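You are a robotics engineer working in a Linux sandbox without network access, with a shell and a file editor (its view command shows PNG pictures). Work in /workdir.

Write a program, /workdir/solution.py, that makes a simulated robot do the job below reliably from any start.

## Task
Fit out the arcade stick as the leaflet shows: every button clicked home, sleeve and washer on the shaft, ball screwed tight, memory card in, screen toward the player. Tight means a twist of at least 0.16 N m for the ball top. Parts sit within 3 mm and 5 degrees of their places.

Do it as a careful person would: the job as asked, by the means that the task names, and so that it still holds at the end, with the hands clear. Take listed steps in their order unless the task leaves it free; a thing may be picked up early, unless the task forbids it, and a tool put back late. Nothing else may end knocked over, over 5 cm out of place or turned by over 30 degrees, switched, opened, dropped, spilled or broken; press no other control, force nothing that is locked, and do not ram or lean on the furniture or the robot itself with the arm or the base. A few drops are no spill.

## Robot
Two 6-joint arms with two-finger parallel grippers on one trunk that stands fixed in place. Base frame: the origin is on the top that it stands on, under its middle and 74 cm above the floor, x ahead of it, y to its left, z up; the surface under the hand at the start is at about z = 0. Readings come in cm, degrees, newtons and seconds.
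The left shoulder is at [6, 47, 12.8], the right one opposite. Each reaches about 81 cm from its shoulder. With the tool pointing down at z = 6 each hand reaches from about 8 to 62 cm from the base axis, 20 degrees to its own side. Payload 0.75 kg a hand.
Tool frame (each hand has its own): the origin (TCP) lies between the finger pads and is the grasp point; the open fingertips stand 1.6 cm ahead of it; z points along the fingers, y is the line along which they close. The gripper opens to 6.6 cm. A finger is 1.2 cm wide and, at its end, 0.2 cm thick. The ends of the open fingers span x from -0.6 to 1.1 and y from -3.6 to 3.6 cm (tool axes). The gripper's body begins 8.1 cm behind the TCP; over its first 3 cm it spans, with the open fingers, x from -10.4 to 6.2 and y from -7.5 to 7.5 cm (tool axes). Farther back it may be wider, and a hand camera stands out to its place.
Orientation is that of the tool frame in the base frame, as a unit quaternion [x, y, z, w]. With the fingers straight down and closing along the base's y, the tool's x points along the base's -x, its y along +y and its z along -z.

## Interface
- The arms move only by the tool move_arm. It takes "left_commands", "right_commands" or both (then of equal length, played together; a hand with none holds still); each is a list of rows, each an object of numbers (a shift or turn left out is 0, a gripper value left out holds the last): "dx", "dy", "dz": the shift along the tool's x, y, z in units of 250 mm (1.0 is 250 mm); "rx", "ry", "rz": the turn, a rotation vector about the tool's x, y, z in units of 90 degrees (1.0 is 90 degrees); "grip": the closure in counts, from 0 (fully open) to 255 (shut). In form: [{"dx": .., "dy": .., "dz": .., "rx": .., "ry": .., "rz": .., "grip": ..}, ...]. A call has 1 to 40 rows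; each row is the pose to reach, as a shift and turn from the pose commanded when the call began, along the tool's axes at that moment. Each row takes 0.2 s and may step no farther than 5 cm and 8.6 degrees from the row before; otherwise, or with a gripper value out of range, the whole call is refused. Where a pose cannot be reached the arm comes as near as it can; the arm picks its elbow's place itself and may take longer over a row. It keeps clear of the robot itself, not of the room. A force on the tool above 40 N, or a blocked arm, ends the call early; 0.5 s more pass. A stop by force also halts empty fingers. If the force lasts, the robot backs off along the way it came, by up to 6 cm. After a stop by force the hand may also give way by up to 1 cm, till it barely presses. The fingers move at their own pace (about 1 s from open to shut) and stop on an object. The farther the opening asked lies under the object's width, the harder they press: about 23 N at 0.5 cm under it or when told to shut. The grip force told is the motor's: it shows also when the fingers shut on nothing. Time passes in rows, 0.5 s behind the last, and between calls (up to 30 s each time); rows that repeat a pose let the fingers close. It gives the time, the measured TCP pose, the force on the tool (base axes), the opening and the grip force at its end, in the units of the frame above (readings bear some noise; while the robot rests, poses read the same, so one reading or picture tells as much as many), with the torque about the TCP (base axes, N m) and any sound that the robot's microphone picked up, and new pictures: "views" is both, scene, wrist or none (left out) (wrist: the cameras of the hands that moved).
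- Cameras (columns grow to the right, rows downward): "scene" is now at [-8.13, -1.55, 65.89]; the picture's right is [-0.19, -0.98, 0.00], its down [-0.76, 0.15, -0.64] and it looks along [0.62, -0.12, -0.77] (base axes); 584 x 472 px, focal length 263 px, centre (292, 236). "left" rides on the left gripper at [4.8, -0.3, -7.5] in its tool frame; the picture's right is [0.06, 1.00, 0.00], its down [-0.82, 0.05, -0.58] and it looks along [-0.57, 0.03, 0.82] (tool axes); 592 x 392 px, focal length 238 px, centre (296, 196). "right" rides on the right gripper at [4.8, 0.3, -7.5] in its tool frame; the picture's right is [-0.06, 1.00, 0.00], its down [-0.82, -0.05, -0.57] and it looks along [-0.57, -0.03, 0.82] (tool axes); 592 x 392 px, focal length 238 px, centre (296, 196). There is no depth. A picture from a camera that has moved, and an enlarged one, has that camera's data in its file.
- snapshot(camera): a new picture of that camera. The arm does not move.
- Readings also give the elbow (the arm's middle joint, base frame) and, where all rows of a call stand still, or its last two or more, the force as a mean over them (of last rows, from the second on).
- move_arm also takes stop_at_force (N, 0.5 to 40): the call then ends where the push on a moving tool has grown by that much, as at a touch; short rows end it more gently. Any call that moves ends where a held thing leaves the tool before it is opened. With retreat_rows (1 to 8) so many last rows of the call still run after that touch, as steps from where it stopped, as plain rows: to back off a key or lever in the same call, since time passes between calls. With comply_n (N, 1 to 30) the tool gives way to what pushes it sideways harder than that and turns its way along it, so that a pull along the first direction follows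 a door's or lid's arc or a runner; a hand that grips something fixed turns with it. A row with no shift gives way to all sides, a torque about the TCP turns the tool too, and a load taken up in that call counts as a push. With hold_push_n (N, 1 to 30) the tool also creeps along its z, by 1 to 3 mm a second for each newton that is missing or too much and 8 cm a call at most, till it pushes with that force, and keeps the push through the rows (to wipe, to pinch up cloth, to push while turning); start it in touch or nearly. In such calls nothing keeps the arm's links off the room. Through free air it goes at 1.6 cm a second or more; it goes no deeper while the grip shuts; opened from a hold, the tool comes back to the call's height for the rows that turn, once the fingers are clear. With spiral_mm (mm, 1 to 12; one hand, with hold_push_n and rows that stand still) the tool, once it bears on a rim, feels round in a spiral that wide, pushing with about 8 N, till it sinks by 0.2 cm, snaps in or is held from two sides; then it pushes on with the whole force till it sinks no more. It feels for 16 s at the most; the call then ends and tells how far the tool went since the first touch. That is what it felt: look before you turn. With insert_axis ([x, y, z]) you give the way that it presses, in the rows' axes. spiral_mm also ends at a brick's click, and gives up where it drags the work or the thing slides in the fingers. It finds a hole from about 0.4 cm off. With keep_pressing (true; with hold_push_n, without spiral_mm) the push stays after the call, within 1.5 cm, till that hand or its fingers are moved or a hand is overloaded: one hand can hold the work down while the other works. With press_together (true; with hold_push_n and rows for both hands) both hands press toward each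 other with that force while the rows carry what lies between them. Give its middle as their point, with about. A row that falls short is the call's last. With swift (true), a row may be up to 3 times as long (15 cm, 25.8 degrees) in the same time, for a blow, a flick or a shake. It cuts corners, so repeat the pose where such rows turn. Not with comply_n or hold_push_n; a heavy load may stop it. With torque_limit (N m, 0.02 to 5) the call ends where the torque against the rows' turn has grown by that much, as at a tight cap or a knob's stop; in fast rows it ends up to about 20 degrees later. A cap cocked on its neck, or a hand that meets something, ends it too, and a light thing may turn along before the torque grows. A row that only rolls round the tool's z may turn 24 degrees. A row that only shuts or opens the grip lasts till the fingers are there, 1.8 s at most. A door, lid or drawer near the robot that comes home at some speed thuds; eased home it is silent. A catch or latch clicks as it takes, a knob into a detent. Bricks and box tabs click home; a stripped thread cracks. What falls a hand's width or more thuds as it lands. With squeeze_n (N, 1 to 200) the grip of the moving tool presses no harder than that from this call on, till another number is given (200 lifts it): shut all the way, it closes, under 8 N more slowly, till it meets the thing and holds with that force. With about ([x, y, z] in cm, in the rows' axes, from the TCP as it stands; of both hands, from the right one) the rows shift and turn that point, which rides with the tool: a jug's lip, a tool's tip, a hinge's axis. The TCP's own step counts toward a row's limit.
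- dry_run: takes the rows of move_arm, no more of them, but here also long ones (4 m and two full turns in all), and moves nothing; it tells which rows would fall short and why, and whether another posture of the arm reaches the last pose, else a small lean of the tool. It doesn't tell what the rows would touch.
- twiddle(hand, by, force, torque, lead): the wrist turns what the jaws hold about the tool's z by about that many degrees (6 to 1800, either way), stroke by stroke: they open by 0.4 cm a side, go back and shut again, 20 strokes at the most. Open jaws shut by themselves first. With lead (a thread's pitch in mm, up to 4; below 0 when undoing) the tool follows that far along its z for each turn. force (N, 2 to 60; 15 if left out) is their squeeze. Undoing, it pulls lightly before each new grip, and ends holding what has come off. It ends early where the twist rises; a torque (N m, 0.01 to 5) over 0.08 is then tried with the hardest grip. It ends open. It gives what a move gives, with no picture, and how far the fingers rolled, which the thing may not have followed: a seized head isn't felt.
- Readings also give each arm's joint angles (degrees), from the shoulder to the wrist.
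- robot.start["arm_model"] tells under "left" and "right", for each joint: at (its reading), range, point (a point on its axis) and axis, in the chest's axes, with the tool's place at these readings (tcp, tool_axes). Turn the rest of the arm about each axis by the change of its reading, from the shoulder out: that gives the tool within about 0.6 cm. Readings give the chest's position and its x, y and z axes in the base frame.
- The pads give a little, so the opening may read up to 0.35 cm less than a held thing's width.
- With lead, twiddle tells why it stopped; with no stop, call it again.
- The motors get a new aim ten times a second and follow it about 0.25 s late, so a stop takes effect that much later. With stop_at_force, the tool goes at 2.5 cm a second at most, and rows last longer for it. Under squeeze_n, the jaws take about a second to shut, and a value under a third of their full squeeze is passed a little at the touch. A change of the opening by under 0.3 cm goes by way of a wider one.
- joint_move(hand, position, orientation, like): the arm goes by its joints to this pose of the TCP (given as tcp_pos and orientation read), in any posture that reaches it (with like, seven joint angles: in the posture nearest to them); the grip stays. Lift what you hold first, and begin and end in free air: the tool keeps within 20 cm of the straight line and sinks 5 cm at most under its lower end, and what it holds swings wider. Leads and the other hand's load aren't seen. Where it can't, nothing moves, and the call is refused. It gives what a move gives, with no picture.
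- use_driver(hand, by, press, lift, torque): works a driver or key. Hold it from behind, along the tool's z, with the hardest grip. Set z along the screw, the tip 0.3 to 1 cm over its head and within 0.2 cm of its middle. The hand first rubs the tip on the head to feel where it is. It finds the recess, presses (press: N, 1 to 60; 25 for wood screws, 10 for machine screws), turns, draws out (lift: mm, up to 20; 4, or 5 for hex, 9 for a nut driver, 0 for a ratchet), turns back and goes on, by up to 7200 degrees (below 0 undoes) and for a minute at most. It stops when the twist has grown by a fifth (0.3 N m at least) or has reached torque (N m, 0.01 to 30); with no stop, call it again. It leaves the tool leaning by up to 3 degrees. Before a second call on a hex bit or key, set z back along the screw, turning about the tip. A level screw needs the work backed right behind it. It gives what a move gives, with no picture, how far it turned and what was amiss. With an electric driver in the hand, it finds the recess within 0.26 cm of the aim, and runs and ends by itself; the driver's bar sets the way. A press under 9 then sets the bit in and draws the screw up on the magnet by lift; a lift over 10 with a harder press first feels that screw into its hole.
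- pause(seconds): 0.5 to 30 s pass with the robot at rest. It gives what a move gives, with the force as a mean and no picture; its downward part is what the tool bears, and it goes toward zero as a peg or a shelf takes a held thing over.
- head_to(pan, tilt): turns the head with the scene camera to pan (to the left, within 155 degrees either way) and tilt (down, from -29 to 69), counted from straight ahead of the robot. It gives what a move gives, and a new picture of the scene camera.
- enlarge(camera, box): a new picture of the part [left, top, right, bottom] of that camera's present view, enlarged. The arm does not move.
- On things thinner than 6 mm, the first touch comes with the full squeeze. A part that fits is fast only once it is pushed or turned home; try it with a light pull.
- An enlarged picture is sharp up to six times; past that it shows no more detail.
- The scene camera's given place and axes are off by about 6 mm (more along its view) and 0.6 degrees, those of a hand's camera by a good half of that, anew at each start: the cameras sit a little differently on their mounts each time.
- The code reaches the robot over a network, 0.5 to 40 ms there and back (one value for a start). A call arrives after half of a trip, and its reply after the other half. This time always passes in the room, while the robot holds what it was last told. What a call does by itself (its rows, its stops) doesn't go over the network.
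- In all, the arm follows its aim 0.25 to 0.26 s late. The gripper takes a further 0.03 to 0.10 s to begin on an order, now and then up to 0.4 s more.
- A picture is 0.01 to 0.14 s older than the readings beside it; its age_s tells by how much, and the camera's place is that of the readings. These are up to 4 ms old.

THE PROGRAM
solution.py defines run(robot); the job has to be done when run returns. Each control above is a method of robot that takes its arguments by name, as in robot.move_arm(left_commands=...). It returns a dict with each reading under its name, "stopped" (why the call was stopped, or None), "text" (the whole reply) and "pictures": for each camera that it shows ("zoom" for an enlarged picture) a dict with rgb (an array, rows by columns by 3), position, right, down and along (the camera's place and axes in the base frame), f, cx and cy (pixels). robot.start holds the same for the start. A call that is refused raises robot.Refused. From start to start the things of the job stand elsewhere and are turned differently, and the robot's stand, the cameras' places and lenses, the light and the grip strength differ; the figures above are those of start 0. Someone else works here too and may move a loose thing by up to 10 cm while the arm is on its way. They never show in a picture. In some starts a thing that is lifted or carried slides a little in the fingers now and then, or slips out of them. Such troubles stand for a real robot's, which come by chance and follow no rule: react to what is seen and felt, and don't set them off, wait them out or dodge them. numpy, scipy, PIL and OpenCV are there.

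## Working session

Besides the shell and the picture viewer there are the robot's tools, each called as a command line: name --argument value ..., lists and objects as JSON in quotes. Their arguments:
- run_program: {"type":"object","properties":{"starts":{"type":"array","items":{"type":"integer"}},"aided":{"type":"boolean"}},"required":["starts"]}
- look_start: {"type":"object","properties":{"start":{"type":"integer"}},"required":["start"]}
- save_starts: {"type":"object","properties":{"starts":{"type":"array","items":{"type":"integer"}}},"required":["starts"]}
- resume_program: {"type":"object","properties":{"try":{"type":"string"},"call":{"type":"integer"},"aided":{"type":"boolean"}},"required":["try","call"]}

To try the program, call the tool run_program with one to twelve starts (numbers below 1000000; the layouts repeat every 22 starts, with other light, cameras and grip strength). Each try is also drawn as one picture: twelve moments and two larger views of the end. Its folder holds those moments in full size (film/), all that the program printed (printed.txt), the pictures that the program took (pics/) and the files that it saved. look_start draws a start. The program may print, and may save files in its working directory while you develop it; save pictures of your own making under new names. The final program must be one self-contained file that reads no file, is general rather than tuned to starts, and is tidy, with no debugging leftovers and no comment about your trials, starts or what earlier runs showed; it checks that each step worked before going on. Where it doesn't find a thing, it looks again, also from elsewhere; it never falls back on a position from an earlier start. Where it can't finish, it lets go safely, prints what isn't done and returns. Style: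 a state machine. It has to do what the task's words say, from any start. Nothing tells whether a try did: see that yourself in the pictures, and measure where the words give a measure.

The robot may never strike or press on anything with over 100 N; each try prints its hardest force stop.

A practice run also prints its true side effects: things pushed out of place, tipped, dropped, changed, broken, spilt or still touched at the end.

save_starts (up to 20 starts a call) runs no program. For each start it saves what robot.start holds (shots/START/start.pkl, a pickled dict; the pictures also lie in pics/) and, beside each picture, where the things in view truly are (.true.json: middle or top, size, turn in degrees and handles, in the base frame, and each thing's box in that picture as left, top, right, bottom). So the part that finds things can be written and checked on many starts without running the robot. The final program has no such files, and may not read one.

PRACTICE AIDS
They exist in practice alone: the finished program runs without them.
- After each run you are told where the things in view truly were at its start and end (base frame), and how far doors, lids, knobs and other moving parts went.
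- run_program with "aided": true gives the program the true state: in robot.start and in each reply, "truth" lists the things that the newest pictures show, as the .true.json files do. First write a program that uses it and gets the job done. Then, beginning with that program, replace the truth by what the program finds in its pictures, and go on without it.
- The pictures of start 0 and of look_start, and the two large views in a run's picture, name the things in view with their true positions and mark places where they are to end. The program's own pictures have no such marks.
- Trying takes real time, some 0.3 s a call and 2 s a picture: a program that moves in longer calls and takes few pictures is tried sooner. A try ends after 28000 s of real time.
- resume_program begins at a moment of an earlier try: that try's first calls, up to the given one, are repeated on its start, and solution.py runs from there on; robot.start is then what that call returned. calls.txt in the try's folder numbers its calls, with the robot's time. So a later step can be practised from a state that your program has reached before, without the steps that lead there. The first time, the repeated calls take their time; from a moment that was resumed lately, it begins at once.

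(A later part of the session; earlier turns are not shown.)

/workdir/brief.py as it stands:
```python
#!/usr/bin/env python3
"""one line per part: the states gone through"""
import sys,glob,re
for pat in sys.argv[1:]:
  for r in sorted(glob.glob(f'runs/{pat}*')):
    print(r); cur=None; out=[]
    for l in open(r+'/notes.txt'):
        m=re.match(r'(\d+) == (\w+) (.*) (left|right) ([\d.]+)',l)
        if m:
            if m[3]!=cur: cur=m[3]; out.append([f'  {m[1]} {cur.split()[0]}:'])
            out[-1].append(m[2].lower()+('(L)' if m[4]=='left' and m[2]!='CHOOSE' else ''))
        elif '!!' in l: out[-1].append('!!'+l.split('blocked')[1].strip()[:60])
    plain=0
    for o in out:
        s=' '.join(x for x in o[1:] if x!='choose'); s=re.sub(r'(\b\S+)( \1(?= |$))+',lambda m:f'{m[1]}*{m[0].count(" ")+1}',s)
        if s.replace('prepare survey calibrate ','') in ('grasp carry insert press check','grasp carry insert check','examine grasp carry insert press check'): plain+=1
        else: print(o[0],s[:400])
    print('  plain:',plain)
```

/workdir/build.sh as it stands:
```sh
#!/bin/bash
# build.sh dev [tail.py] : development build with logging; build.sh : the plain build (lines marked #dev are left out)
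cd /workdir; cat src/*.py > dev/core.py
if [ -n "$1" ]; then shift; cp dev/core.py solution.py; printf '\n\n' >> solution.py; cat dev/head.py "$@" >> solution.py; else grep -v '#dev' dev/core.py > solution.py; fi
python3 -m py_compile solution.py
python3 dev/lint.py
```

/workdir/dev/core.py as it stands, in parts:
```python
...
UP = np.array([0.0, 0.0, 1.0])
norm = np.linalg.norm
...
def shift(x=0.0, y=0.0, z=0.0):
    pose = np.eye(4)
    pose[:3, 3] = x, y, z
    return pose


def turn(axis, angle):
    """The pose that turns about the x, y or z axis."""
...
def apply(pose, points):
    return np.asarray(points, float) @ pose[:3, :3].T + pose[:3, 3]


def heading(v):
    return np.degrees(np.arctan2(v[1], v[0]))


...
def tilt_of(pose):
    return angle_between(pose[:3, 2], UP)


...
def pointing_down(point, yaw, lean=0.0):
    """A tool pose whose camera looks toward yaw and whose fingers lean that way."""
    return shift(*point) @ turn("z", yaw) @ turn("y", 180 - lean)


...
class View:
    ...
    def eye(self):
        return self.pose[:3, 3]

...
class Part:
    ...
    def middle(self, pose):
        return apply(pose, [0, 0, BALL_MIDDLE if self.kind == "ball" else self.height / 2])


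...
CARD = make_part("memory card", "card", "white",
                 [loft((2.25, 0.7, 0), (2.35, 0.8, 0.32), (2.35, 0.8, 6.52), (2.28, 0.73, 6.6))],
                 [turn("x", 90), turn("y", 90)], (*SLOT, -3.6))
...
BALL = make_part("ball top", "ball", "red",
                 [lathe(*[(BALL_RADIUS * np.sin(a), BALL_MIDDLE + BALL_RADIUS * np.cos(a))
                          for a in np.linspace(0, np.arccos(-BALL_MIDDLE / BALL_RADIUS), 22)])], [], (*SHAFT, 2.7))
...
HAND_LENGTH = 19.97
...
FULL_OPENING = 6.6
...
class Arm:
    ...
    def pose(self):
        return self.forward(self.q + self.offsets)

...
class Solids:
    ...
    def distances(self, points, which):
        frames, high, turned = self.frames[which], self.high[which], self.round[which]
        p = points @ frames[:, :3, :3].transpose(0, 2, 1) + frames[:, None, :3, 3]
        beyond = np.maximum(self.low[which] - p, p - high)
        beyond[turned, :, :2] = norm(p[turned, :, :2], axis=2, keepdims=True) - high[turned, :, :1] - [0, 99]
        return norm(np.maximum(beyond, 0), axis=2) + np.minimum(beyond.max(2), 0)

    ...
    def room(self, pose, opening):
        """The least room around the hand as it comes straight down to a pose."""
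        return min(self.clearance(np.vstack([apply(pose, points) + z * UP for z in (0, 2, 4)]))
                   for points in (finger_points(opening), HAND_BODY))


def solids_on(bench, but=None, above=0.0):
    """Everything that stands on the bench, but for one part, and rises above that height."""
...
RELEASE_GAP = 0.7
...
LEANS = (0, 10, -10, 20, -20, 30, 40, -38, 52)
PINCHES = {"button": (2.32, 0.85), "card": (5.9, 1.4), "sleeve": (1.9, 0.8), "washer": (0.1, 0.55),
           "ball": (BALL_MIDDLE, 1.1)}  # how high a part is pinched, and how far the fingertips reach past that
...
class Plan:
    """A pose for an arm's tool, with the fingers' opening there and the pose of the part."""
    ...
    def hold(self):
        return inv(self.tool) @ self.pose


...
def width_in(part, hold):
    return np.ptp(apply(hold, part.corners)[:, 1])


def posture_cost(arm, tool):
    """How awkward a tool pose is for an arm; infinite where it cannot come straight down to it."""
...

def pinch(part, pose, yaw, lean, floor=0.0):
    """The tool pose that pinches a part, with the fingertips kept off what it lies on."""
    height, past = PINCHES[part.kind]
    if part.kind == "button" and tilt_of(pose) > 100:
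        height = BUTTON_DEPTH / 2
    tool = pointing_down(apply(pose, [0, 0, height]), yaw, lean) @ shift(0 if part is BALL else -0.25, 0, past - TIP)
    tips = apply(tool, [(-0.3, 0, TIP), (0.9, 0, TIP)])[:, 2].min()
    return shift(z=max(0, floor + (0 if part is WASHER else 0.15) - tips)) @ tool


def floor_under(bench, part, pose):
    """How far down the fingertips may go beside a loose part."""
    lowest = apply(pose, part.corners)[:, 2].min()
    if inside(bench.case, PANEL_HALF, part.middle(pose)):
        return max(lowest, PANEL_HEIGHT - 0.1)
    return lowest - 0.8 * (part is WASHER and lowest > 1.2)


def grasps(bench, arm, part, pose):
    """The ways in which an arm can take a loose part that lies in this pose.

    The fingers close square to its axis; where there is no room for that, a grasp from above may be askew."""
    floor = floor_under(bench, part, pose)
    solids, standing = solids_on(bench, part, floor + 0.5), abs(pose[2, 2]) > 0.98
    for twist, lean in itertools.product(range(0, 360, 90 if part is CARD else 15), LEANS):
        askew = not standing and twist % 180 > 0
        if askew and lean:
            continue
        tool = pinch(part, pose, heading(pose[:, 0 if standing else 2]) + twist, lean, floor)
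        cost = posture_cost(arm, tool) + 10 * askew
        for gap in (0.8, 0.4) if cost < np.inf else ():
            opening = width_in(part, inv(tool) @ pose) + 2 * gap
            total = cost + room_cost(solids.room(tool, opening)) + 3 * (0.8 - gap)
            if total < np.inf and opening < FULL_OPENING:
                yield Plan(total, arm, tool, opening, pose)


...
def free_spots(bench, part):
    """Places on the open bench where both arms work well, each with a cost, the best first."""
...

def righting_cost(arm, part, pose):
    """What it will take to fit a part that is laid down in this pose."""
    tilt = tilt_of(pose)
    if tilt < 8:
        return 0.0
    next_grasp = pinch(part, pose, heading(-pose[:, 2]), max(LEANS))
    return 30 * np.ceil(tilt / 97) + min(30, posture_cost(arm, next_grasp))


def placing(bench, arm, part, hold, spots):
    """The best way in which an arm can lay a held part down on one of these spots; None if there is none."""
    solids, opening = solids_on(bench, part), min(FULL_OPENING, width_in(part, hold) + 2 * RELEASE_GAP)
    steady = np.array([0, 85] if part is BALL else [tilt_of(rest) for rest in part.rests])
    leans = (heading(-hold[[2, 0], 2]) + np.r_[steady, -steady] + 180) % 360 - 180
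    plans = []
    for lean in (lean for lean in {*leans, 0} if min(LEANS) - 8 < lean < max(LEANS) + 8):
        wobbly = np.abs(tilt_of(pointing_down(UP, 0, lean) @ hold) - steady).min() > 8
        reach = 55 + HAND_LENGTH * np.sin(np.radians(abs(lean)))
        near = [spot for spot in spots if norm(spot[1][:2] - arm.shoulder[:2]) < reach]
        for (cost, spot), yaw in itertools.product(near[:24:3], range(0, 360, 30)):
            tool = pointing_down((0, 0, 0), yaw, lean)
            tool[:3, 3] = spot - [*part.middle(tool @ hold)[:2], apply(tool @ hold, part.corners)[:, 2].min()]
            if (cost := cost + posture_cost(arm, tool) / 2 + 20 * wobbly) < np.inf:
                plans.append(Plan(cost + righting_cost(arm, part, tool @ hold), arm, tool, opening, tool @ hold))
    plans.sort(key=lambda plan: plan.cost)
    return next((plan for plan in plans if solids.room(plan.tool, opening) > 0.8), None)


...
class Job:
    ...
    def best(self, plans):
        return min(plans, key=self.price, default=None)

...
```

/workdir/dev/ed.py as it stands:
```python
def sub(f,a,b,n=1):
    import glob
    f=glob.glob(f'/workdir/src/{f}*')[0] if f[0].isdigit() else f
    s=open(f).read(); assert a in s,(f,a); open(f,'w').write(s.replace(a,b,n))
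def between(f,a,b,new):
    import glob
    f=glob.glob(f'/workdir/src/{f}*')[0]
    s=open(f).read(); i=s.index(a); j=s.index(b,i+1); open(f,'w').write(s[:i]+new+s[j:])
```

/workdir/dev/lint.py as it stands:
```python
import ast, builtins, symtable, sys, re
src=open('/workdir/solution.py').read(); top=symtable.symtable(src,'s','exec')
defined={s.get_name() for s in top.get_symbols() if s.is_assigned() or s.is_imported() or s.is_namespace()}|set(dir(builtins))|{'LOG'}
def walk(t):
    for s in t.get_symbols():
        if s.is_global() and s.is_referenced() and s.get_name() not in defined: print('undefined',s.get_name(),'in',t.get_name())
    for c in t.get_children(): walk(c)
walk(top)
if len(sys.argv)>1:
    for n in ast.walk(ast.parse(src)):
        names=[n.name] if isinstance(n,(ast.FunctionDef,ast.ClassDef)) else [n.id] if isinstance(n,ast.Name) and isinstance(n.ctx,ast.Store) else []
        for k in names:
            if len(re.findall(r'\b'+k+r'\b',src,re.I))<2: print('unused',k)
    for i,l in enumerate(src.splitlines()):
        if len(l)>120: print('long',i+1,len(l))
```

View /tmp/m1.png

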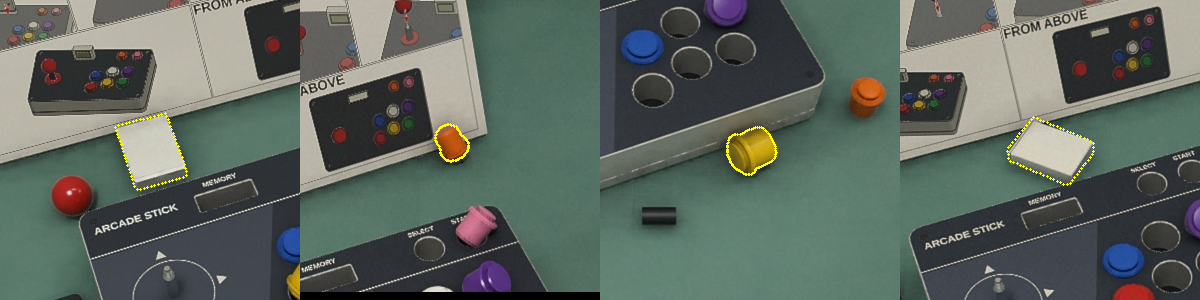

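```bash
cd /workdir && cat > /tmp/e.py <<'E'
from ed import *
between('50','def pinch(','    tool = pointing_down','''def pinch(part, pose, yaw, lean, floor=0.0, at_middle=False):
    """The tool pose that pinches a part, with the fingertips kept off what it lies on."""
    height, past = PINCHES[part.kind]
    if at_middle or part.kind == "button" and tilt_of(pose) > 100:
        height = part.middle(np.eye(4))[2]
''')
between('50','''    """The ways in which an arm can take a loose''','        for gap in','''    """The ways in which an arm can take a loose part that lies in this pose.

    The fingers close square to its axis, near its top; a makeshift grasp takes a lying part by the middle."""
    floor = floor_under(bench, part, pose)
    solids, standing = solids_on(bench, part, floor + 0.5), abs(pose[2, 2]) > 0.98
    twists = range(0, 360, 90 if part is CARD else 15)
    ways = [*itertools.product(twists if standing else (0, 180), LEANS, [False]),
            *itertools.product(() if standing else twists, MAKESHIFT_LEANS, [True])]
    for twist, lean, makeshift in ways:
        tool = pinch(part, pose, heading(pose[:, 0 if standing else 2]) + twist, lean, floor, makeshift)
        cost = posture_cost(arm, tool) + 10 * makeshift
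''')
sub('50','PINCHES =','MAKESHIFT_LEANS = (0, 22)\nPINCHES =')
between('50','def righting_cost(','def placing','''def righting_cost(solids, arm, part, pose):
    """What it will take to fit a part that is laid down in this pose."""
    tilt = tilt_of(pose)
    if tilt < 8:
        return 0.0
    next_grasp = pinch(part, pose, heading(-pose[:, 2]), max(LEANS))
    cost = posture_cost(arm, next_grasp)
    return 30 * np.ceil(tilt / 97) + (cost if cost < 30 and solids.room(next_grasp, FULL_OPENING) > 0.6 else 30)


''')
sub('50','righting_cost(arm, part, tool','righting_cost(solids, arm, part, tool')
sub('50','{*leans, 0}','{*leans, *MAKESHIFT_LEANS}')
sub('50','near[:24:3]','near[:60:5]')
E
./py /tmp/e.py; time ./py dev/chk_plan.py 031 | grep -E "NO GRASP|LOOP|\).*\).*\)"
```

```text
031_start1 739 memory card [43. -6.  1.] 90(r c12 1.7s) 90(r c3 8.8s) 0(r c1 0.2s)
031_start10 505 memory card [ 38. -16.   1.] 90(r c4 6.6s) 90(r c3 11.2s) 0(r c1 0.2s)
031_start3 1019 ball top [ 42. -20.   2.] 132(r c1 15.0s) 85(r c4 9.9s) 0(r c0 0.4s)
031_start5 647 orange button [ 50. -27.   1.] 85 NO GRASP
031_start5 691 memory card [41. 11.  1.] 90(l c2 3.6s) 90(l c4 3.9s) 0(r c0 0.2s)
031_start5 941 ball top [12. -4.  3.] 153(r c3 22.2s) 93(r c3 8.5s) 0(r c0 0.4s)
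031_start6 634 memory card [ 46. -20.   1.] 90(r c13 1.3s) 90(r c3 10.8s) 0(r c0 0.1s)
031_start6 993 ball top [ 44. -47.   2.] 116(r c0 29.9s) 85(r c4 11.2s) 0(r c0 0.5s)
031_start7 1112 ball top [43. 16.  2.] 116(r c4 23.0s) 85(r c3 10.9s) 0(r c0 0.5s)
real	8m49.641s
user	15m19.880s
sys	0m0.200s
```

```bash
cd /workdir && cat > /tmp/e.py <<'E'
from ed import *
between('50','def righting_cost(','def pressings','''def placing(bench, arm, part, hold, spots):
    """The best way in which an arm can lay a held part down on one of these spots; None if there is none.

    Upright is best. Else it must lie so that the next grasp can turn it up by a quarter turn."""
    solids, opening = solids_on(bench, part), min(FULL_OPENING, width_in(part, hold) + 2 * RELEASE_GAP)
    steady = np.array([0, 85] if part is BALL else [tilt_of(rest) for rest in part.rests])
    leans = (heading(-hold[[2, 0], 2]) + np.r_[steady, -steady] + 180) % 360 - 180
    leans = [lean for lean in {*leans, *MAKESHIFT_LEANS} if min(LEANS) - 8 < lean < max(LEANS) + 8]
    plans = []
    for lean, yaw in itertools.product(leans, range(0, 360, 30)):
        tool = pointing_down(UP, yaw, lean)
        tool[:3, 3] -= [*part.middle(tool @ hold)[:2], apply(tool @ hold, part.corners)[:, 2].min()]
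        tilt = tilt_of(tool @ hold)
        detour = 30 * np.ceil((tilt - 8) / 89) + 20 * (np.abs(tilt - steady).min() > 8)
        near = norm(spots[:, :2] - arm.shoulder[:2], axis=1) < 55 + HAND_LENGTH * norm(tool[:2, 2])
        for x, y, cost in spots[near][:60:5]:
            there = shift(x, y) @ tool
            plans.append(Plan(detour + cost + posture_cost(arm, there) / 2, arm, there, opening, there @ hold))

    def will_do(plan):
        tools = [plan.tool] + [pinch(part, plan.pose, heading(-plan.pose[:, 2]), max(LEANS))] * int(tilt_of(plan.pose) > 8)
        return all(posture_cost(arm, tool) < np.inf and solids.room(tool, opening) > 0.8 for tool in tools[::-1])

    return next(filter(will_do, sorted(plans, key=lambda plan: plan.cost)), None)


''')
between('50','def free_spots(','def placing','''def free_spots(bench, part):
    """Places on the open bench where the arms work well, as rows of x, y and a cost, the best first."""
    solids, spots = solids_on(bench, part), []
    for x, y in itertools.product(range(8, 50, 2), range(-54, 8, 2)):
        room = solids.distances(np.array([[x, y, 0.5], [x, y, 2.5]]), np.s_[:]).min() - part.radius
        if room > 1.5:
            spots.append((x, y, abs(norm([x - 6, y + 47]) - 38) / 8 + 0.6 * max(0, 6 - room)))
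    return np.array(sorted(spots, key=lambda spot: spot[2]))


''')
E
./py /tmp/e.py; time ./py dev/chk_plan.py 031 | grep -E "NO GRASP|LOOP|\).*\).*\)"
```

```text
031_start1 739 memory card [43. -6.  1.] 90(r c13 0.6s) 90(r c5 2.0s) 0(r c1 0.1s)
031_start10 505 memory card [ 38. -16.   1.] 90(r c4 2.0s) 90(r c5 2.8s) 0(r c1 0.2s)
031_start3 1019 ball top [ 42. -20.   2.] 132(r c1 5.4s) 85(r c5 3.4s) 0(r c0 0.5s)
031_start5 647 orange button [ 50. -27.   1.] 85 NO GRASP
031_start5 691 memory card [41. 11.  1.] 90(l c2 2.1s) 90(l c5 0.8s) 0(r c0 0.2s)
031_start5 941 ball top [12. -4.  3.] 153(r c3 8.5s) 93(r c3 3.3s) 0(r c0 0.5s)
031_start6 634 memory card [ 46. -20.   1.] 90(r c13 0.6s) 90(r c4 3.1s) 0(r c0 0.1s)
031_start6 677 sleeve [ 18. -17.   1.] 90(r c2 9.1s) 90(r c3 3.3s) 0(r c0 0.4s)
031_start6 993 ball top [ 44. -47.   2.] 116(r c0 7.3s) 85(r c5 2.7s) 0(r c0 0.4s)
031_start7 1112 ball top [43. 16.  2.] 116(r c4 10.8s) 85(r c5 1.8s) 0(r c0 0.5s)
real	2m40.211s
user	4m57.835s
sys	0m0.243s
```

```bash
cd /workdir && ./build.sh dev
```

```text
(no output)
```

run_program --starts '[22,23,24,25,26,27,28,51,30,31,32]' --aided true

```text
start 22: the program ran to its end; ended at 821 s after 543 calls; force stops 0; side effects: none; picture: runs/032_start22/film.png
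truly, at the start (base frame, cm): arcade stick case middle [26.4, -18.9, 4.5], turned 179.0 degrees; dust washer middle [25.0, -3.0, 1.9], turned -89.0 degrees; memory card middle [33.3, 17.3, 3.3], turned 4.0 degrees; large red button middle [43.9, -41.3, 1.5], turned -6.0 degrees; large yellow button middle [48.3, -21.7, 1.5], turned 59.0 degrees; large green button middle [36.5, -37.3, 1.5], turned -29.0 degrees; large blue button middle [41.8, -3.7, 1.5], turned 20.0 degrees; large white button middle [47.4, -31.8, 1.5], turned -69.0 degrees; large purple button middle [16.5, -38.0, 1.5], turned -53.0 degrees; small orange button middle [37.5, 1.7, 1.5], turned 71.0 degrees; small pink button middle [47.1, -8.2, 1.5], turned -80.0 degrees; ball top middle [47.7, -1.9, 1.6], turned 18.0 degrees; red scrap tray middle [41.3, 34.0, 1.3], turned -90.0 degrees; new fan middle [28.3, 35.5, 2.8], turned -90.0 degrees; fan holder middle [28.3, 35.5, 0.9], turned -90.0 degrees; leaflet middle [64.1, 53.0, 13.3], turned -90.0 degrees
truly, at the end (base frame, cm): arcade stick case middle [26.3, -19.2, 4.5], turned 179.0 degrees; shaft sleeve middle [35.1, -18.2, 6.6], turned -111.0 degrees; dust washer middle [35.1, -18.3, 5.4], turned -61.0 degrees; memory card middle [28.4, -25.4, 5.0], turned 179.0 degrees; large red button middle [25.6, -14.6, 4.6], turned 33.0 degrees; large yellow button middle [21.8, -15.8, 4.6], turned 55.0 degrees; large green button middle [18.0, -15.7, 4.6], turned 18.0 degrees; large blue button middle [24.8, -18.5, 4.6], turned 67.0 degrees; large white button middle [21.0, -19.7, 4.6], turned -81.0 degrees; large purple button middle [17.2, -19.7, 4.6], turned -35.0 degrees; small orange button middle [19.3, -25.2, 4.6], turned 70.0 degrees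; small pink button middle [15.5, -25.1, 4.6], turned -51.0 degrees; ball top middle [35.1, -18.2, 9.7], turned 61.0 degrees; new fan middle [28.3, 35.5, 2.8], turned -90.0 degrees; fan holder middle [28.3, 35.5, 0.9], turned -90.0 degrees; memory module middle [25.0, -62.5, 2.4], turned 0.0 degrees
The arcade stick is fitted out.

start 23: the program ran to its end; ended at 827 s after 542 calls; force stops 0; side effects: none; picture: runs/032_start23/film.png
truly, at the start (base frame, cm): arcade stick case middle [29.2, -13.5, 4.5], turned -89.0 degrees; shaft sleeve middle [22.8, 15.9, 1.3], turned -179.0 degrees; dust washer middle [25.4, 4.8, 1.9], turned -90.0 degrees; memory card middle [43.6, -5.8, 3.3], turned 135.0 degrees; large red button middle [44.8, -15.6, 1.5], turned -73.0 degrees; large yellow button middle [15.3, -30.3, 1.5], turned 115.0 degrees; large green button middle [35.8, -46.3, 1.5], turned 92.0 degrees; large blue button middle [16.2, -2.1, 1.5], turned -87.0 degrees; large white button middle [42.2, -27.9, 1.5], turned -176.0 degrees; large purple button middle [16.3, -16.6, 1.5], turned 75.0 degrees; small orange button middle [39.4, -34.1, 1.5], turned 125.0 degrees; small pink button middle [2.0, -33.5, 1.5], turned 80.0 degrees; ball top middle [42.8, 0.7, 1.6], turned -175.0 degrees; leaflet middle [59.2, 53.0, 13.3], turned -90.0 degrees; red scrap tray middle [36.3, 34.0, 1.3], turned -90.0 degrees; new fan middle [23.3, 35.5, 2.8], turned -90.0 degrees
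truly, at the end (base frame, cm): arcade stick case middle [29.2, -13.5, 4.5], turned -89.0 degrees; shaft sleeve middle [27.8, -4.7, 6.6], turned 174.0 degrees; dust washer middle [27.8, -4.8, 5.4], turned -160.0 degrees; memory card middle [35.4, -11.2, 5.0], turned -89.0 degrees; large red button middle [24.6, -14.4, 4.6], turned -63.0 degrees; large yellow button middle [26.0, -18.2, 4.6], turned 96.0 degrees; large green button middle [26.1, -22.0, 4.6], turned 136.0 degrees; large blue button middle [28.6, -15.0, 4.6], turned -27.0 degrees; large white button middle [30.0, -18.8, 4.6], turned -84.0 degrees; large purple button middle [30.1, -22.6, 4.6], turned 103.0 degrees; small orange button middle [35.5, -20.2, 4.6], turned 160.0 degrees; small pink button middle [35.6, -24.0, 4.6], turned 9.0 degrees; ball top middle [27.8, -4.7, 9.7], turned -36.0 degrees; new fan middle [23.3, 35.5, 2.8], turned -90.0 degrees; red scrap tray middle [36.3, 34.0, 1.3], turned -90.0 degrees; fan holder middle [23.3, 35.5, 0.9], turned -90.0 degrees
The arcade stick is fitted out.

start 24: the program ran to its end; ended at 735 s after 489 calls; force stops 0; side effects: none; picture: runs/032_start24/film.png
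truly, at the start (base frame, cm): arcade stick case middle [35.6, -19.1, 4.5], turned -94.0 degrees; shaft sleeve middle [33.1, 12.3, 1.3], turned -136.0 degrees; dust washer middle [33.2, 0.6, 1.9], turned -84.0 degrees; memory card middle [46.1, 1.9, 3.3], turned -125.0 degrees; large red button middle [20.1, -49.0, 1.5], turned 37.0 degrees; large yellow button middle [55.7, -43.7, 1.5], turned 157.0 degrees; large green button middle [48.8, -22.4, 1.5], turned 3.0 degrees; large blue button middle [12.7, -18.2, 1.5], turned 138.0 degrees; large white button middle [31.8, -55.5, 1.5], turned -152.0 degrees; large purple button middle [38.9, -41.8, 1.5], turned 137.0 degrees; small orange button middle [37.7, -51.1, 1.5], turned 172.0 degrees; small pink button middle [21.9, -37.4, 1.5], turned 24.0 degrees; ball top middle [20.5, -1.2, 1.6], turned -109.0 degrees; new fan middle [28.3, 30.5, 2.8], turned -90.0 degrees; leaflet middle [64.2, 48.0, 13.3], turned -90.0 degrees; red scrap tray middle [41.3, 29.0, 1.3], turned -90.0 degrees
truly, at the end (base frame, cm): arcade stick case middle [34.9, -19.5, 4.5], turned -92.0 degrees; shaft sleeve middle [33.9, -10.6, 6.6], turned 158.0 degrees; dust washer middle [33.9, -10.6, 5.4], turned -133.0 degrees; memory card middle [41.2, -17.4, 5.0], turned -92.0 degrees; large red button middle [30.3, -20.1, 4.6], turned -11.0 degrees; large yellow button middle [31.5, -24.0, 4.6], turned -97.0 degrees; large green button middle [31.4, -27.8, 4.6], turned -144.0 degrees; large blue button middle [34.3, -21.0, 4.6], turned 127.0 degrees; large white button middle [35.5, -24.8, 4.6], turned -26.0 degrees; large purple button middle [35.3, -28.6, 4.6], turned 176.0 degrees; small orange button middle [40.9, -26.4, 4.6],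 turned -128.0 degrees; small pink button middle [40.8, -30.2, 4.6], turned 36.0 degrees; ball top middle [34.0, -10.6, 9.7], turned 24.0 degrees; new fan middle [28.3, 30.5, 2.8], turned -90.0 degrees; fan holder middle [28.3, 30.5, 0.9], turned -90.0 degrees; red scrap tray middle [41.3, 29.0, 1.3], turned -90.0 degrees
The arcade stick is fitted out.

start 25: the program ran to its end; ended at 860 s after 569 calls; force stops 0; side effects: none; picture: runs/032_start25/film.png
truly, at the start (base frame, cm): arcade stick case middle [27.4, -16.9, 4.5], turned -93.0 degrees; shaft sleeve middle [31.9, 3.3, 1.3], turned -131.0 degrees; dust washer middle [15.2, 7.1, 1.9], turned -94.0 degrees; memory card middle [43.2, 16.1, 3.3], turned -34.0 degrees; large red button middle [50.7, -38.3, 1.5], turned 165.0 degrees; large yellow button middle [42.5, -22.8, 1.5], turned 5.0 degrees; large green button middle [20.2, -42.3, 1.5], turned 80.0 degrees; large blue button middle [26.5, -35.3, 1.5], turned 112.0 degrees; large white button middle [43.2, -48.0, 1.5], turned 18.0 degrees; large purple button middle [34.4, -40.8, 1.5], turned 163.0 degrees; small orange button middle [11.2, -17.5, 1.5], turned 4.0 degrees; small pink button middle [40.9, -33.2, 1.5], turned -64.0 degrees; ball top middle [42.2, 4.4, 1.6], turned 15.0 degrees; leaflet middle [59.2, 53.0, 13.3], turned -90.0 degrees; red scrap tray middle [36.3, 34.0, 1.3], turned -90.0 degrees; new fan middle [23.3, 35.5, 2.8], turned -90.0 degrees
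truly, at the end (base frame, cm): arcade stick case middle [27.4, -16.9, 4.5], turned -93.0 degrees; shaft sleeve middle [26.7, -8.0, 6.6], turned 60.0 degrees; dust washer middle [26.7, -8.0, 5.4], turned -155.0 degrees; memory card middle [33.7, -15.0, 5.0], turned -93.0 degrees; large red button middle [22.7, -17.4, 4.6], turned -67.0 degrees; large yellow button middle [23.8, -21.3, 4.6], turned 8.0 degrees; large green button middle [23.6, -25.1, 4.6], turned 108.0 degrees; large blue button middle [26.7, -18.3, 4.6], turned 96.0 degrees; large white button middle [27.8, -22.2, 4.6], turned 63.0 degrees; large purple button middle [27.6, -26.0, 4.6], turned -169.0 degrees; small orange button middle [33.2, -24.0, 4.6], turned -38.0 degrees; small pink button middle [33.0, -27.8, 4.6], turned -50.0 degrees; ball top middle [26.7, -8.0, 9.7], turned 132.0 degrees; new fan middle [23.3, 35.5, 2.8], turned -90.0 degrees; fan holder middle [23.3, 35.5, 0.9], turned -90.0 degrees; red scrap tray middle [36.3, 34.0, 1.3], turned -90.0 degrees
The arcade stick is fitted out.

start 26: the program ran to its end; ended at 771 s after 516 calls; force stops 0; side effects: none; picture: runs/032_start26/film.png
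truly, at the start (base frame, cm): arcade stick case middle [31.2, -12.3, 4.5], turned -87.0 degrees; shaft sleeve middle [49.4, -2.7, 1.3], turned 60.0 degrees; dust washer middle [30.4, 11.0, 1.9], turned -84.0 degrees; memory card middle [48.9, -16.0, 3.3], turned 4.0 degrees; large red button middle [25.3, -30.2, 1.5], turned 169.0 degrees; large yellow button middle [13.5, -32.1, 1.5], turned -110.0 degrees; large green button middle [37.4, -48.4, 1.5], turned -56.0 degrees; large blue button middle [15.2, -14.3, 1.5], turned -97.0 degrees; large white button middle [48.4, -44.9, 1.5], turned 138.0 degrees; large purple button middle [45.0, -23.0, 1.5], turned 116.0 degrees; small orange button middle [32.3, -42.2, 1.5], turned 53.0 degrees; small pink button middle [42.8, -31.8, 1.5], turned 72.0 degrees; ball top middle [51.5, 12.8, 1.6], turned -164.0 degrees; new fan middle [28.3, 35.5, 2.8], turned -90.0 degrees; red scrap tray middle [41.3, 34.0, 1.3], turned -90.0 degrees; fan holder middle [28.3, 35.5, 0.9], turned -90.0 degrees
truly, at the end (base frame, cm): arcade stick case middle [31.2, -12.2, 4.5], turned -87.0 degrees; shaft sleeve middle [29.5, -3.5, 6.6], turned 32.0 degrees; dust washer middle [29.5, -3.5, 5.4], turned -93.0 degrees; memory card middle [37.3, -9.7, 5.0], turned -87.0 degrees; large red button middle [26.7, -13.3, 4.6], turned 126.0 degrees; large yellow button middle [28.2, -17.0, 4.6], turned -98.0 degrees; large green button middle [28.4, -20.8, 4.6], turned -17.0 degrees; large blue button middle [30.7, -13.8, 4.6], turned -107.0 degrees; large white button middle [32.2, -17.5, 4.6], turned -160.0 degrees; large purple button middle [32.4, -21.3, 4.6], turned 138.0 degrees; small orange button middle [37.8, -18.7, 4.6], turned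 98.0 degrees; small pink button middle [38.0, -22.5, 4.6], turned 103.0 degrees; ball top middle [29.6, -3.5, 9.7], turned -116.0 degrees; new fan middle [28.3, 35.5, 2.8], turned -90.0 degrees; fan holder middle [28.3, 35.5, 0.9], turned -90.0 degrees; memory module middle [25.0, -62.6, 2.4], turned 0.0 degrees
The arcade stick is fitted out.

start 27: the program ran to its end; ended at 736 s after 506 calls; force stops 0; side effects: none; picture: runs/032_start27/film.png
truly, at the start (base frame, cm): arcade stick case middle [27.8, -13.4, 4.5], turned -89.0 degrees; shaft sleeve middle [8.6, -18.0, 1.3], turned -26.0 degrees; dust washer middle [23.4, 10.6, 1.9], turned -94.0 degrees; memory card middle [38.1, 9.7, 3.3], turned -110.0 degrees; large red button middle [13.1, -30.5, 1.5], turned 118.0 degrees; large yellow button middle [29.9, -32.2, 1.5], turned -99.0 degrees; large green button middle [25.8, -46.8, 1.5], turned -51.0 degrees; large blue button middle [53.7, -43.9, 1.5], turned -171.0 degrees; large white button middle [40.0, -36.1, 1.5], turned 150.0 degrees; large purple button middle [13.5, -10.9, 1.5], turned 54.0 degrees; small orange button middle [25.0, -38.8, 1.5], turned 1.0 degrees; small pink button middle [40.8, -17.1, 1.5], turned -130.0 degrees; ball top middle [11.2, 2.7, 1.6], turned -14.0 degrees; leaflet middle [59.1, 53.0, 13.3], turned -90.0 degrees; red scrap tray middle [36.3, 34.0, 1.3], turned -90.0 degrees; new fan middle [23.3, 35.5, 2.8], turned -90.0 degrees
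truly, at the end (base frame, cm): arcade stick case middle [27.8, -13.3, 4.5], turned -89.0 degrees; shaft sleeve middle [26.4, -4.5, 6.6], turned -89.0 degrees; dust washer middle [26.4, -4.6, 5.4], turned -152.0 degrees; memory card middle [34.0, -11.0, 5.0], turned -89.0 degrees; large red button middle [23.2, -14.2, 4.6], turned 88.0 degrees; large yellow button middle [24.6, -18.0, 4.6], turned -123.0 degrees; large green button middle [24.7, -21.8, 4.6], turned -9.0 degrees; large blue button middle [27.2, -14.8, 4.6], turned -107.0 degrees; large white button middle [28.6, -18.6, 4.6], turned -160.0 degrees; large purple button middle [28.7, -22.4, 4.6], turned 8.0 degrees; small orange button middle [34.2, -20.0, 4.6], turned 12.0 degrees; small pink button middle [34.2, -23.8, 4.6], turned -100.0 degrees; ball top middle [26.4, -4.5, 9.7], turned 107.0 degrees; new fan middle [23.3, 35.5, 2.8], turned -90.0 degrees; fan holder middle [23.3, 35.5, 0.9], turned -90.0 degrees; red scrap tray middle [36.3, 34.0, 1.3], turned -90.0 degrees
The arcade stick is fitted out.

start 28: the program ran to its end; ended at 845 s after 562 calls; force stops 0; side effects: none; picture: runs/032_start28/film.png
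truly, at the start (base frame, cm): arcade stick case middle [31.9, -17.3, 4.5], turned -89.0 degrees; shaft sleeve middle [19.3, -18.5, 1.3], turned -38.0 degrees; dust washer middle [39.8, 1.6, 1.9], turned -86.0 degrees; memory card middle [44.9, -24.5, 3.3], turned 83.0 degrees; large red button middle [40.6, -39.2, 1.5], turned 123.0 degrees; large yellow button middle [46.3, -36.2, 1.5], turned -175.0 degrees; large green button middle [13.7, -25.6, 1.5], turned -136.0 degrees; large blue button middle [18.5, -48.3, 1.5], turned -72.0 degrees; large white button middle [42.9, -50.6, 1.5], turned 9.0 degrees; large purple button middle [52.1, -42.4, 1.5], turned 37.0 degrees; small orange button middle [22.9, -35.3, 1.5], turned -94.0 degrees; small pink button middle [34.3, -44.2, 1.5], turned -144.0 degrees; ball top middle [27.4, 10.1, 1.6], turned -127.0 degrees; leaflet middle [64.2, 48.0, 13.3], turned -90.0 degrees; new fan middle [28.3, 30.5, 2.8], turned -90.0 degrees; red scrap tray middle [41.3, 29.0, 1.3], turned -90.0 degrees
truly, at the end (base frame, cm): arcade stick case middle [31.9, -17.4, 4.5], turned -89.0 degrees; shaft sleeve middle [30.6, -8.6, 6.6], turned -39.0 degrees; dust washer middle [30.6, -8.6, 5.4], turned -131.0 degrees; memory card middle [38.1, -15.0, 5.0], turned -90.0 degrees; large red button middle [27.3, -18.2, 4.6], turned 178.0 degrees; large yellow button middle [28.7, -22.0, 4.6], turned -160.0 degrees; large green button middle [28.7, -25.8, 4.6], turned -159.0 degrees; large blue button middle [31.3, -18.9, 4.6], turned -29.0 degrees; large white button middle [32.7, -22.6, 4.6], turned 67.0 degrees; large purple button middle [32.7, -26.4, 4.6], turned -19.0 degrees; small orange button middle [38.2, -24.1, 4.6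], turned -100.0 degrees; small pink button middle [38.3, -27.9, 4.6], turned -102.0 degrees; ball top middle [30.6, -8.6, 9.7], turned -21.0 degrees; new fan middle [28.3, 30.5, 2.8], turned -90.0 degrees; fan holder middle [28.3, 30.5, 0.9], turned -90.0 degrees; memory module middle [25.0, -67.5, 2.4], turned 0.0 degrees
blue button: GRASP was cut short (out of reach)
blue button: GRASP was cut short (out of reach)
The arcade stick is fitted out.

start 51: the program ran to its end; ended at 683 s after 460 calls; force stops 0; side effects: none; picture: runs/032_start51/film.png
truly, at the start (base frame, cm): arcade stick case middle [27.9, -13.1, 4.5], turned -91.0 degrees; shaft sleeve middle [37.6, 7.8, 1.3], turned 62.0 degrees; dust washer middle [22.1, 10.2, 1.9], turned -95.0 degrees; memory card middle [5.6, -8.4, 3.3], turned -109.0 degrees; large red button middle [18.3, -37.8, 1.5], turned 8.0 degrees; large yellow button middle [30.6, -31.8, 1.5], turned 65.0 degrees; large green button middle [44.0, -32.6, 1.5], turned -86.0 degrees; large blue button middle [42.3, -26.1, 1.5], turned -7.0 degrees; large white button middle [44.2, -18.2, 1.5], turned 87.0 degrees; large purple button middle [38.4, -34.6, 1.5], turned -1.0 degrees; small orange button middle [44.3, -13.1, 1.5], turned 111.0 degrees; small pink button middle [27.7, -43.5, 1.5], turned 45.0 degrees; ball top middle [36.9, 13.8, 1.6], turned 13.0 degrees; peg holder middle [22.1, 10.2, 1.2], turned -95.0 degrees; leaflet middle [58.7, -11.0, 13.3], turned -92.0 degrees; processor fan middle [35.0, -63.5, 0.8], turned -90.0 degrees
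truly, at the end (base frame, cm): arcade stick case middle [27.7, -12.6, 4.5], turned -91.0 degrees; shaft sleeve middle [26.6, -3.9, 6.6], turned 19.0 degrees; dust washer middle [26.6, -3.9, 5.4], turned -153.0 degrees; memory card middle [34.0, -10.5, 5.0], turned -91.0 degrees; large red button middle [23.1, -13.4, 4.6], turned 56.0 degrees; large yellow button middle [24.4, -17.2, 4.6], turned 13.0 degrees; large green button middle [24.3, -21.0, 4.6], turned -97.0 degrees; large blue button middle [27.1, -14.1, 4.6], turned 10.0 degrees; large white button middle [28.4, -18.0, 4.6], turned 86.0 degrees; large purple button middle [28.3, -21.8, 4.6], turned 34.0 degrees; small orange button middle [33.9, -19.5, 4.6], turned 112.0 degrees; small pink button middle [33.8, -23.3, 4.6], turned 79.0 degrees; ball top middle [26.6, -3.8, 9.7], turned 72.0 degrees; new fan middle [23.3, 35.5, 2.8], turned -90.0 degrees; red scrap tray middle [36.3, 34.0, 1.3], turned -90.0 degrees; fan holder middle [23.3, 35.5, 0.9], turned -90.0 degrees
The arcade stick is fitted out.

start 30: the program ran to its end; ended at 765 s after 516 calls; force stops 0; side effects: none; picture: runs/032_start30/film.png
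truly, at the start (base frame, cm): arcade stick case middle [32.6, -14.6, 4.5], turned -83.0 degrees; shaft sleeve middle [47.3, 0.6, 1.3], turned 3.0 degrees; dust washer middle [34.1, 9.0, 1.9], turned -98.0 degrees; memory card middle [41.0, 21.3, 3.3], turned -116.0 degrees; large red button middle [31.9, -49.2, 1.5], turned 55.0 degrees; large yellow button middle [35.8, -36.4, 1.5], turned 127.0 degrees; large green button middle [47.9, -16.7, 1.5], turned 122.0 degrees; large blue button middle [15.6, -29.5, 1.5], turned -109.0 degrees; large white button middle [47.2, -48.1, 1.5], turned 105.0 degrees; large purple button middle [17.4, -17.3, 1.5], turned -133.0 degrees; small orange button middle [28.5, -41.8, 1.5], turned 179.0 degrees; small pink button middle [47.8, -33.0, 1.5], turned 152.0 degrees; ball top middle [49.4, -9.2, 1.6], turned -91.0 degrees; peg holder middle [34.1, 9.0, 1.2], turned -98.0 degrees; leaflet middle [62.8, -15.5, 13.3], turned -89.0 degrees; red scrap tray middle [41.3, 34.0, 1.3], turned -90.0 degrees
truly, at the end (base frame, cm): arcade stick case middle [32.6, -14.5, 4.5], turned -83.0 degrees; shaft sleeve middle [30.3, -6.0, 6.6], turned -16.0 degrees; dust washer middle [30.2, -6.0, 5.4], turned -137.0 degrees; memory card middle [38.5, -11.6, 5.0], turned -83.0 degrees; large red button middle [28.1, -15.9, 4.6], turned 109.0 degrees; large yellow button middle [29.9, -19.5, 4.6], turned 162.0 degrees; large green button middle [30.4, -23.3, 4.6], turned 116.0 degrees; large blue button middle [32.2, -16.1, 4.6], turned -101.0 degrees; large white button middle [33.9, -19.7, 4.6], turned -177.0 degrees; large purple button middle [34.4, -23.5, 4.6], turned -162.0 degrees; small orange button middle [39.6, -20.5, 4.6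], turned -161.0 degrees; small pink button middle [40.1, -24.3, 4.6], turned 153.0 degrees; ball top middle [30.3, -5.9, 9.7], turned -8.0 degrees; new fan middle [28.3, 35.5, 2.8], turned -90.0 degrees; fan holder middle [28.3, 35.5, 0.9], turned -90.0 degrees; memory module middle [25.0, -62.6, 2.4], turned 0.0 degrees
The arcade stick is fitted out.

start 31: the program ran to its end; ended at 1041 s after 683 calls; force stops 0; side effects: none; picture: runs/032_start31/film.png
truly, at the start (base frame, cm): arcade stick case middle [29.1, -15.8, 4.5], turned -93.0 degrees; shaft sleeve middle [9.1, 7.5, 0.7], turned 73.0 degrees; dust washer middle [18.9, 5.4, 1.9], turned -85.0 degrees; memory card middle [17.2, 14.2, 3.3], turned 179.0 degrees; large red button middle [13.7, -10.7, 1.5], turned 45.0 degrees; large yellow button middle [41.4, -34.8, 1.5], turned -36.0 degrees; large green button middle [13.8, -35.9, 1.5], turned -69.0 degrees; large blue button middle [45.2, -24.4, 1.5], turned -9.0 degrees; large white button middle [10.5, -23.8, 1.5], turned -60.0 degrees; large purple button middle [43.6, -14.4, 1.5], turned -148.0 degrees; small orange button middle [27.6, -46.8, 1.5], turned 7.0 degrees; small pink button middle [39.1, 4.7, 1.5], turned 2.0 degrees; ball top middle [25.3, 0.1, 1.7], turned -17.0 degrees; leaflet middle [59.1, 53.0, 13.3], turned -90.0 degrees; red scrap tray middle [36.3, 34.0, 1.3], turned -90.0 degrees; new fan middle [23.3, 35.5, 2.8], turned -90.0 degrees
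truly, at the end (base frame, cm): arcade stick case middle [29.1, -15.8, 4.5], turned -93.0 degrees; shaft sleeve middle [28.3, -7.0, 6.6], turned -54.0 degrees; dust washer middle [21.1, 4.4, 1.9], turned -84.0 degrees; memory card middle [35.4, -13.9, 5.0], turned -93.0 degrees; large red button middle [24.5, -16.4, 4.6], turned 24.0 degrees; large yellow button middle [25.6, -20.2, 4.6], turned -20.0 degrees; large green button middle [25.4, -24.0, 4.6], turned -94.0 degrees; large blue button middle [28.4, -17.3, 4.6], turned 0.0 degrees; large white button middle [29.5, -21.1, 4.6], turned -77.0 degrees; large purple button middle [29.3, -24.9, 4.6], turned -148.0 degrees; small orange button middle [34.9, -22.9, 4.6], turned 39.0 degrees; small pink button middle [34.8, -26.7, 4.6], turned -4.0 degrees; ball top middle [26.2, 0.0, 1.6], turned -10.0 degrees; new fan middle [23.3, 35.5, 2.8], turned -90.0 degrees; fan holder middle [23.3, 35.5, 0.9], turned -90.0 degrees; red scrap tray middle [36.3, 34.0, 1.3], turned -90.0 degrees
washer: no progress in GRASP
Not done: washer, ball top

start 32: the program ran to its end; ended at 726 s after 498 calls; force stops 0; side effects: none; picture: runs/032_start32/film.png
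truly, at the start (base frame, cm): arcade stick case middle [23.6, -13.4, 4.5], turned -102.0 degrees; shaft sleeve middle [46.5, 3.3, 1.3], turned -149.0 degrees; dust washer middle [25.1, 10.5, 1.9], turned -105.0 degrees; memory card middle [42.5, 4.3, 3.3], turned -82.0 degrees; large red button middle [27.0, -37.9, 1.5], turned 146.0 degrees; large yellow button middle [42.7, -33.8, 1.5], turned 24.0 degrees; large green button middle [17.0, -34.7, 1.5], turned 65.0 degrees; large blue button middle [41.6, -41.1, 1.5], turned 78.0 degrees; large white button middle [51.4, -33.2, 1.5], turned 156.0 degrees; large purple button middle [24.5, -46.4, 1.5], turned -12.0 degrees; small orange button middle [35.8, -34.8, 1.5], turned -118.0 degrees; small pink button middle [40.8, -24.6, 1.5], turned 166.0 degrees; ball top middle [42.3, -6.8, 1.6], turned -48.0 degrees; leaflet middle [59.1, 53.0, 13.3], turned -90.0 degrees; red scrap tray middle [36.3, 34.0, 1.3], turned -90.0 degrees; new fan middle [23.3, 35.5, 2.8], turned -90.0 degrees
truly, at the end (base frame, cm): arcade stick case middle [23.6, -13.5, 4.5], turned -102.0 degrees; shaft sleeve middle [24.3, -4.6, 6.6], turned -168.0 degrees; dust washer middle [24.3, -4.6, 5.4], turned -102.0 degrees; memory card middle [30.1, -12.7, 5.0], turned -102.0 degrees; large red button middle [18.9, -13.3, 4.6], turned -128.0 degrees; large yellow button middle [19.4, -17.3, 4.6], turned 39.0 degrees; large green button middle [18.6, -21.0, 4.6], turned 46.0 degrees; large blue button middle [22.7, -14.8, 4.6], turned 125.0 degrees; large white button middle [23.1, -18.8, 4.6], turned -51.0 degrees; large purple button middle [22.3, -22.5, 4.6], turned 57.0 degrees; small orange button middle [28.2, -21.4, 4.6],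 turned -92.0 degrees; small pink button middle [27.4, -25.2, 4.6], turned 172.0 degrees; ball top middle [24.3, -4.6, 9.7], turned 57.0 degrees; new fan middle [23.3, 35.5, 2.8], turned -90.0 degrees; red scrap tray middle [36.3, 34.0, 1.3], turned -90.0 degrees; fan holder middle [23.3, 35.5, 0.9], turned -90.0 degrees
The arcade stick is fitted out.
```

```bash
cd /workdir; ./brief.py 032; cat notes.sh
```

```text
runs/032_start22
  293 memory: examine calibrate(L) grasp(L) put_down(L) examine(L) grasp carry insert press check
  365 sleeve: grasp survey grasp carry insert check
  430 ball: examine grasp put_down examine grasp carry insert thread screw*7 tighten check finish
  plain: 9
runs/032_start23
  44 white: grasp*2 carry insert press check
  245 orange: grasp carry insert*2 press check
  334 sleeve: calibrate(L) grasp(L) carry(L) insert(L) check(L)
  405 ball: examine survey examine grasp put_down examine grasp carry insert thread screw*7 tighten check finish
  plain: 8
runs/032_start24
  170 red: grasp survey grasp carry insert press check
  386 ball: examine survey examine grasp carry insert thread screw*7 tighten check finish
  plain: 10
runs/032_start25
  287 memory: examine calibrate(L) grasp(L) put_down(L) examine(L) grasp carry insert*2 press check
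  428 ball: examine survey examine grasp put_down examine grasp carry insert thread screw*7 tighten check finish
  plain: 10
runs/032_start26
  151 yellow: grasp*2 carry insert press check
  333 sleeve: grasp survey grasp carry insert check
  372 washer: calibrate(L) grasp(L) carry(L) insert(L) check(L)
  406 ball: examine(L) grasp(L) put_down(L) examine(L) grasp carry insert thread screw*7 tighten check finish
  plain: 8
runs/032_start27
  50 white: grasp survey grasp carry insert press check
  408 ball: examine survey examine grasp carry insert thread screw*7 tighten check finish
  plain: 10
runs/032_start28
  84 blue: grasp !!out of reach recover survey grasp !!out of reach recover survey grasp carry insert press check
  417 ball: examine survey examine calibrate(L) examine(L) grasp put_down examine grasp carry insert thread screw*7 tighten check finish
  plain: 10
runs/032_start30
  287 memory: examine calibrate(L) examine(L) grasp(L) put_down(L) examine(L) grasp carry insert press check
  420 ball: examine survey examine grasp carry insert thread screw*7 tighten check finish
  plain: 10
runs/032_start31
  115 green: grasp carry insert*2 press check*2 survey grasp carry insert press check*2 survey grasp carry insert press check
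  407 sleeve: grasp put_down grasp carry insert check
  460 washer: grasp*20 finish
  plain: 8
runs/032_start32
  343 sleeve: calibrate(L) grasp(L) carry(L) insert(L) check(L)
  387 washer: grasp(L) carry(L) insert(L) check(L)
  417 ball: examine(L) grasp carry insert thread screw*7 tighten check finish
  plain: 9
runs/032_start51
  143 yellow: grasp*2 carry insert press check
  318 sleeve: grasp survey grasp carry insert check
  381 ball: examine calibrate(L) grasp(L) carry(L) insert(L) thread(L) screw(L)*8 check(L) finish(L)
  plain: 9
#!/bin/bash
# notes.sh RUN FROM TO [grep pattern]
awk -v a=$2 -v b=$3 '$1>=a && $1<=b' /workdir/runs/$1/notes.txt | grep -E "${4:-.}" | sed -E 's/ +/ /g; s/\[ /[/g; s/, /,/g' | cut -c1-${W:-170}
```

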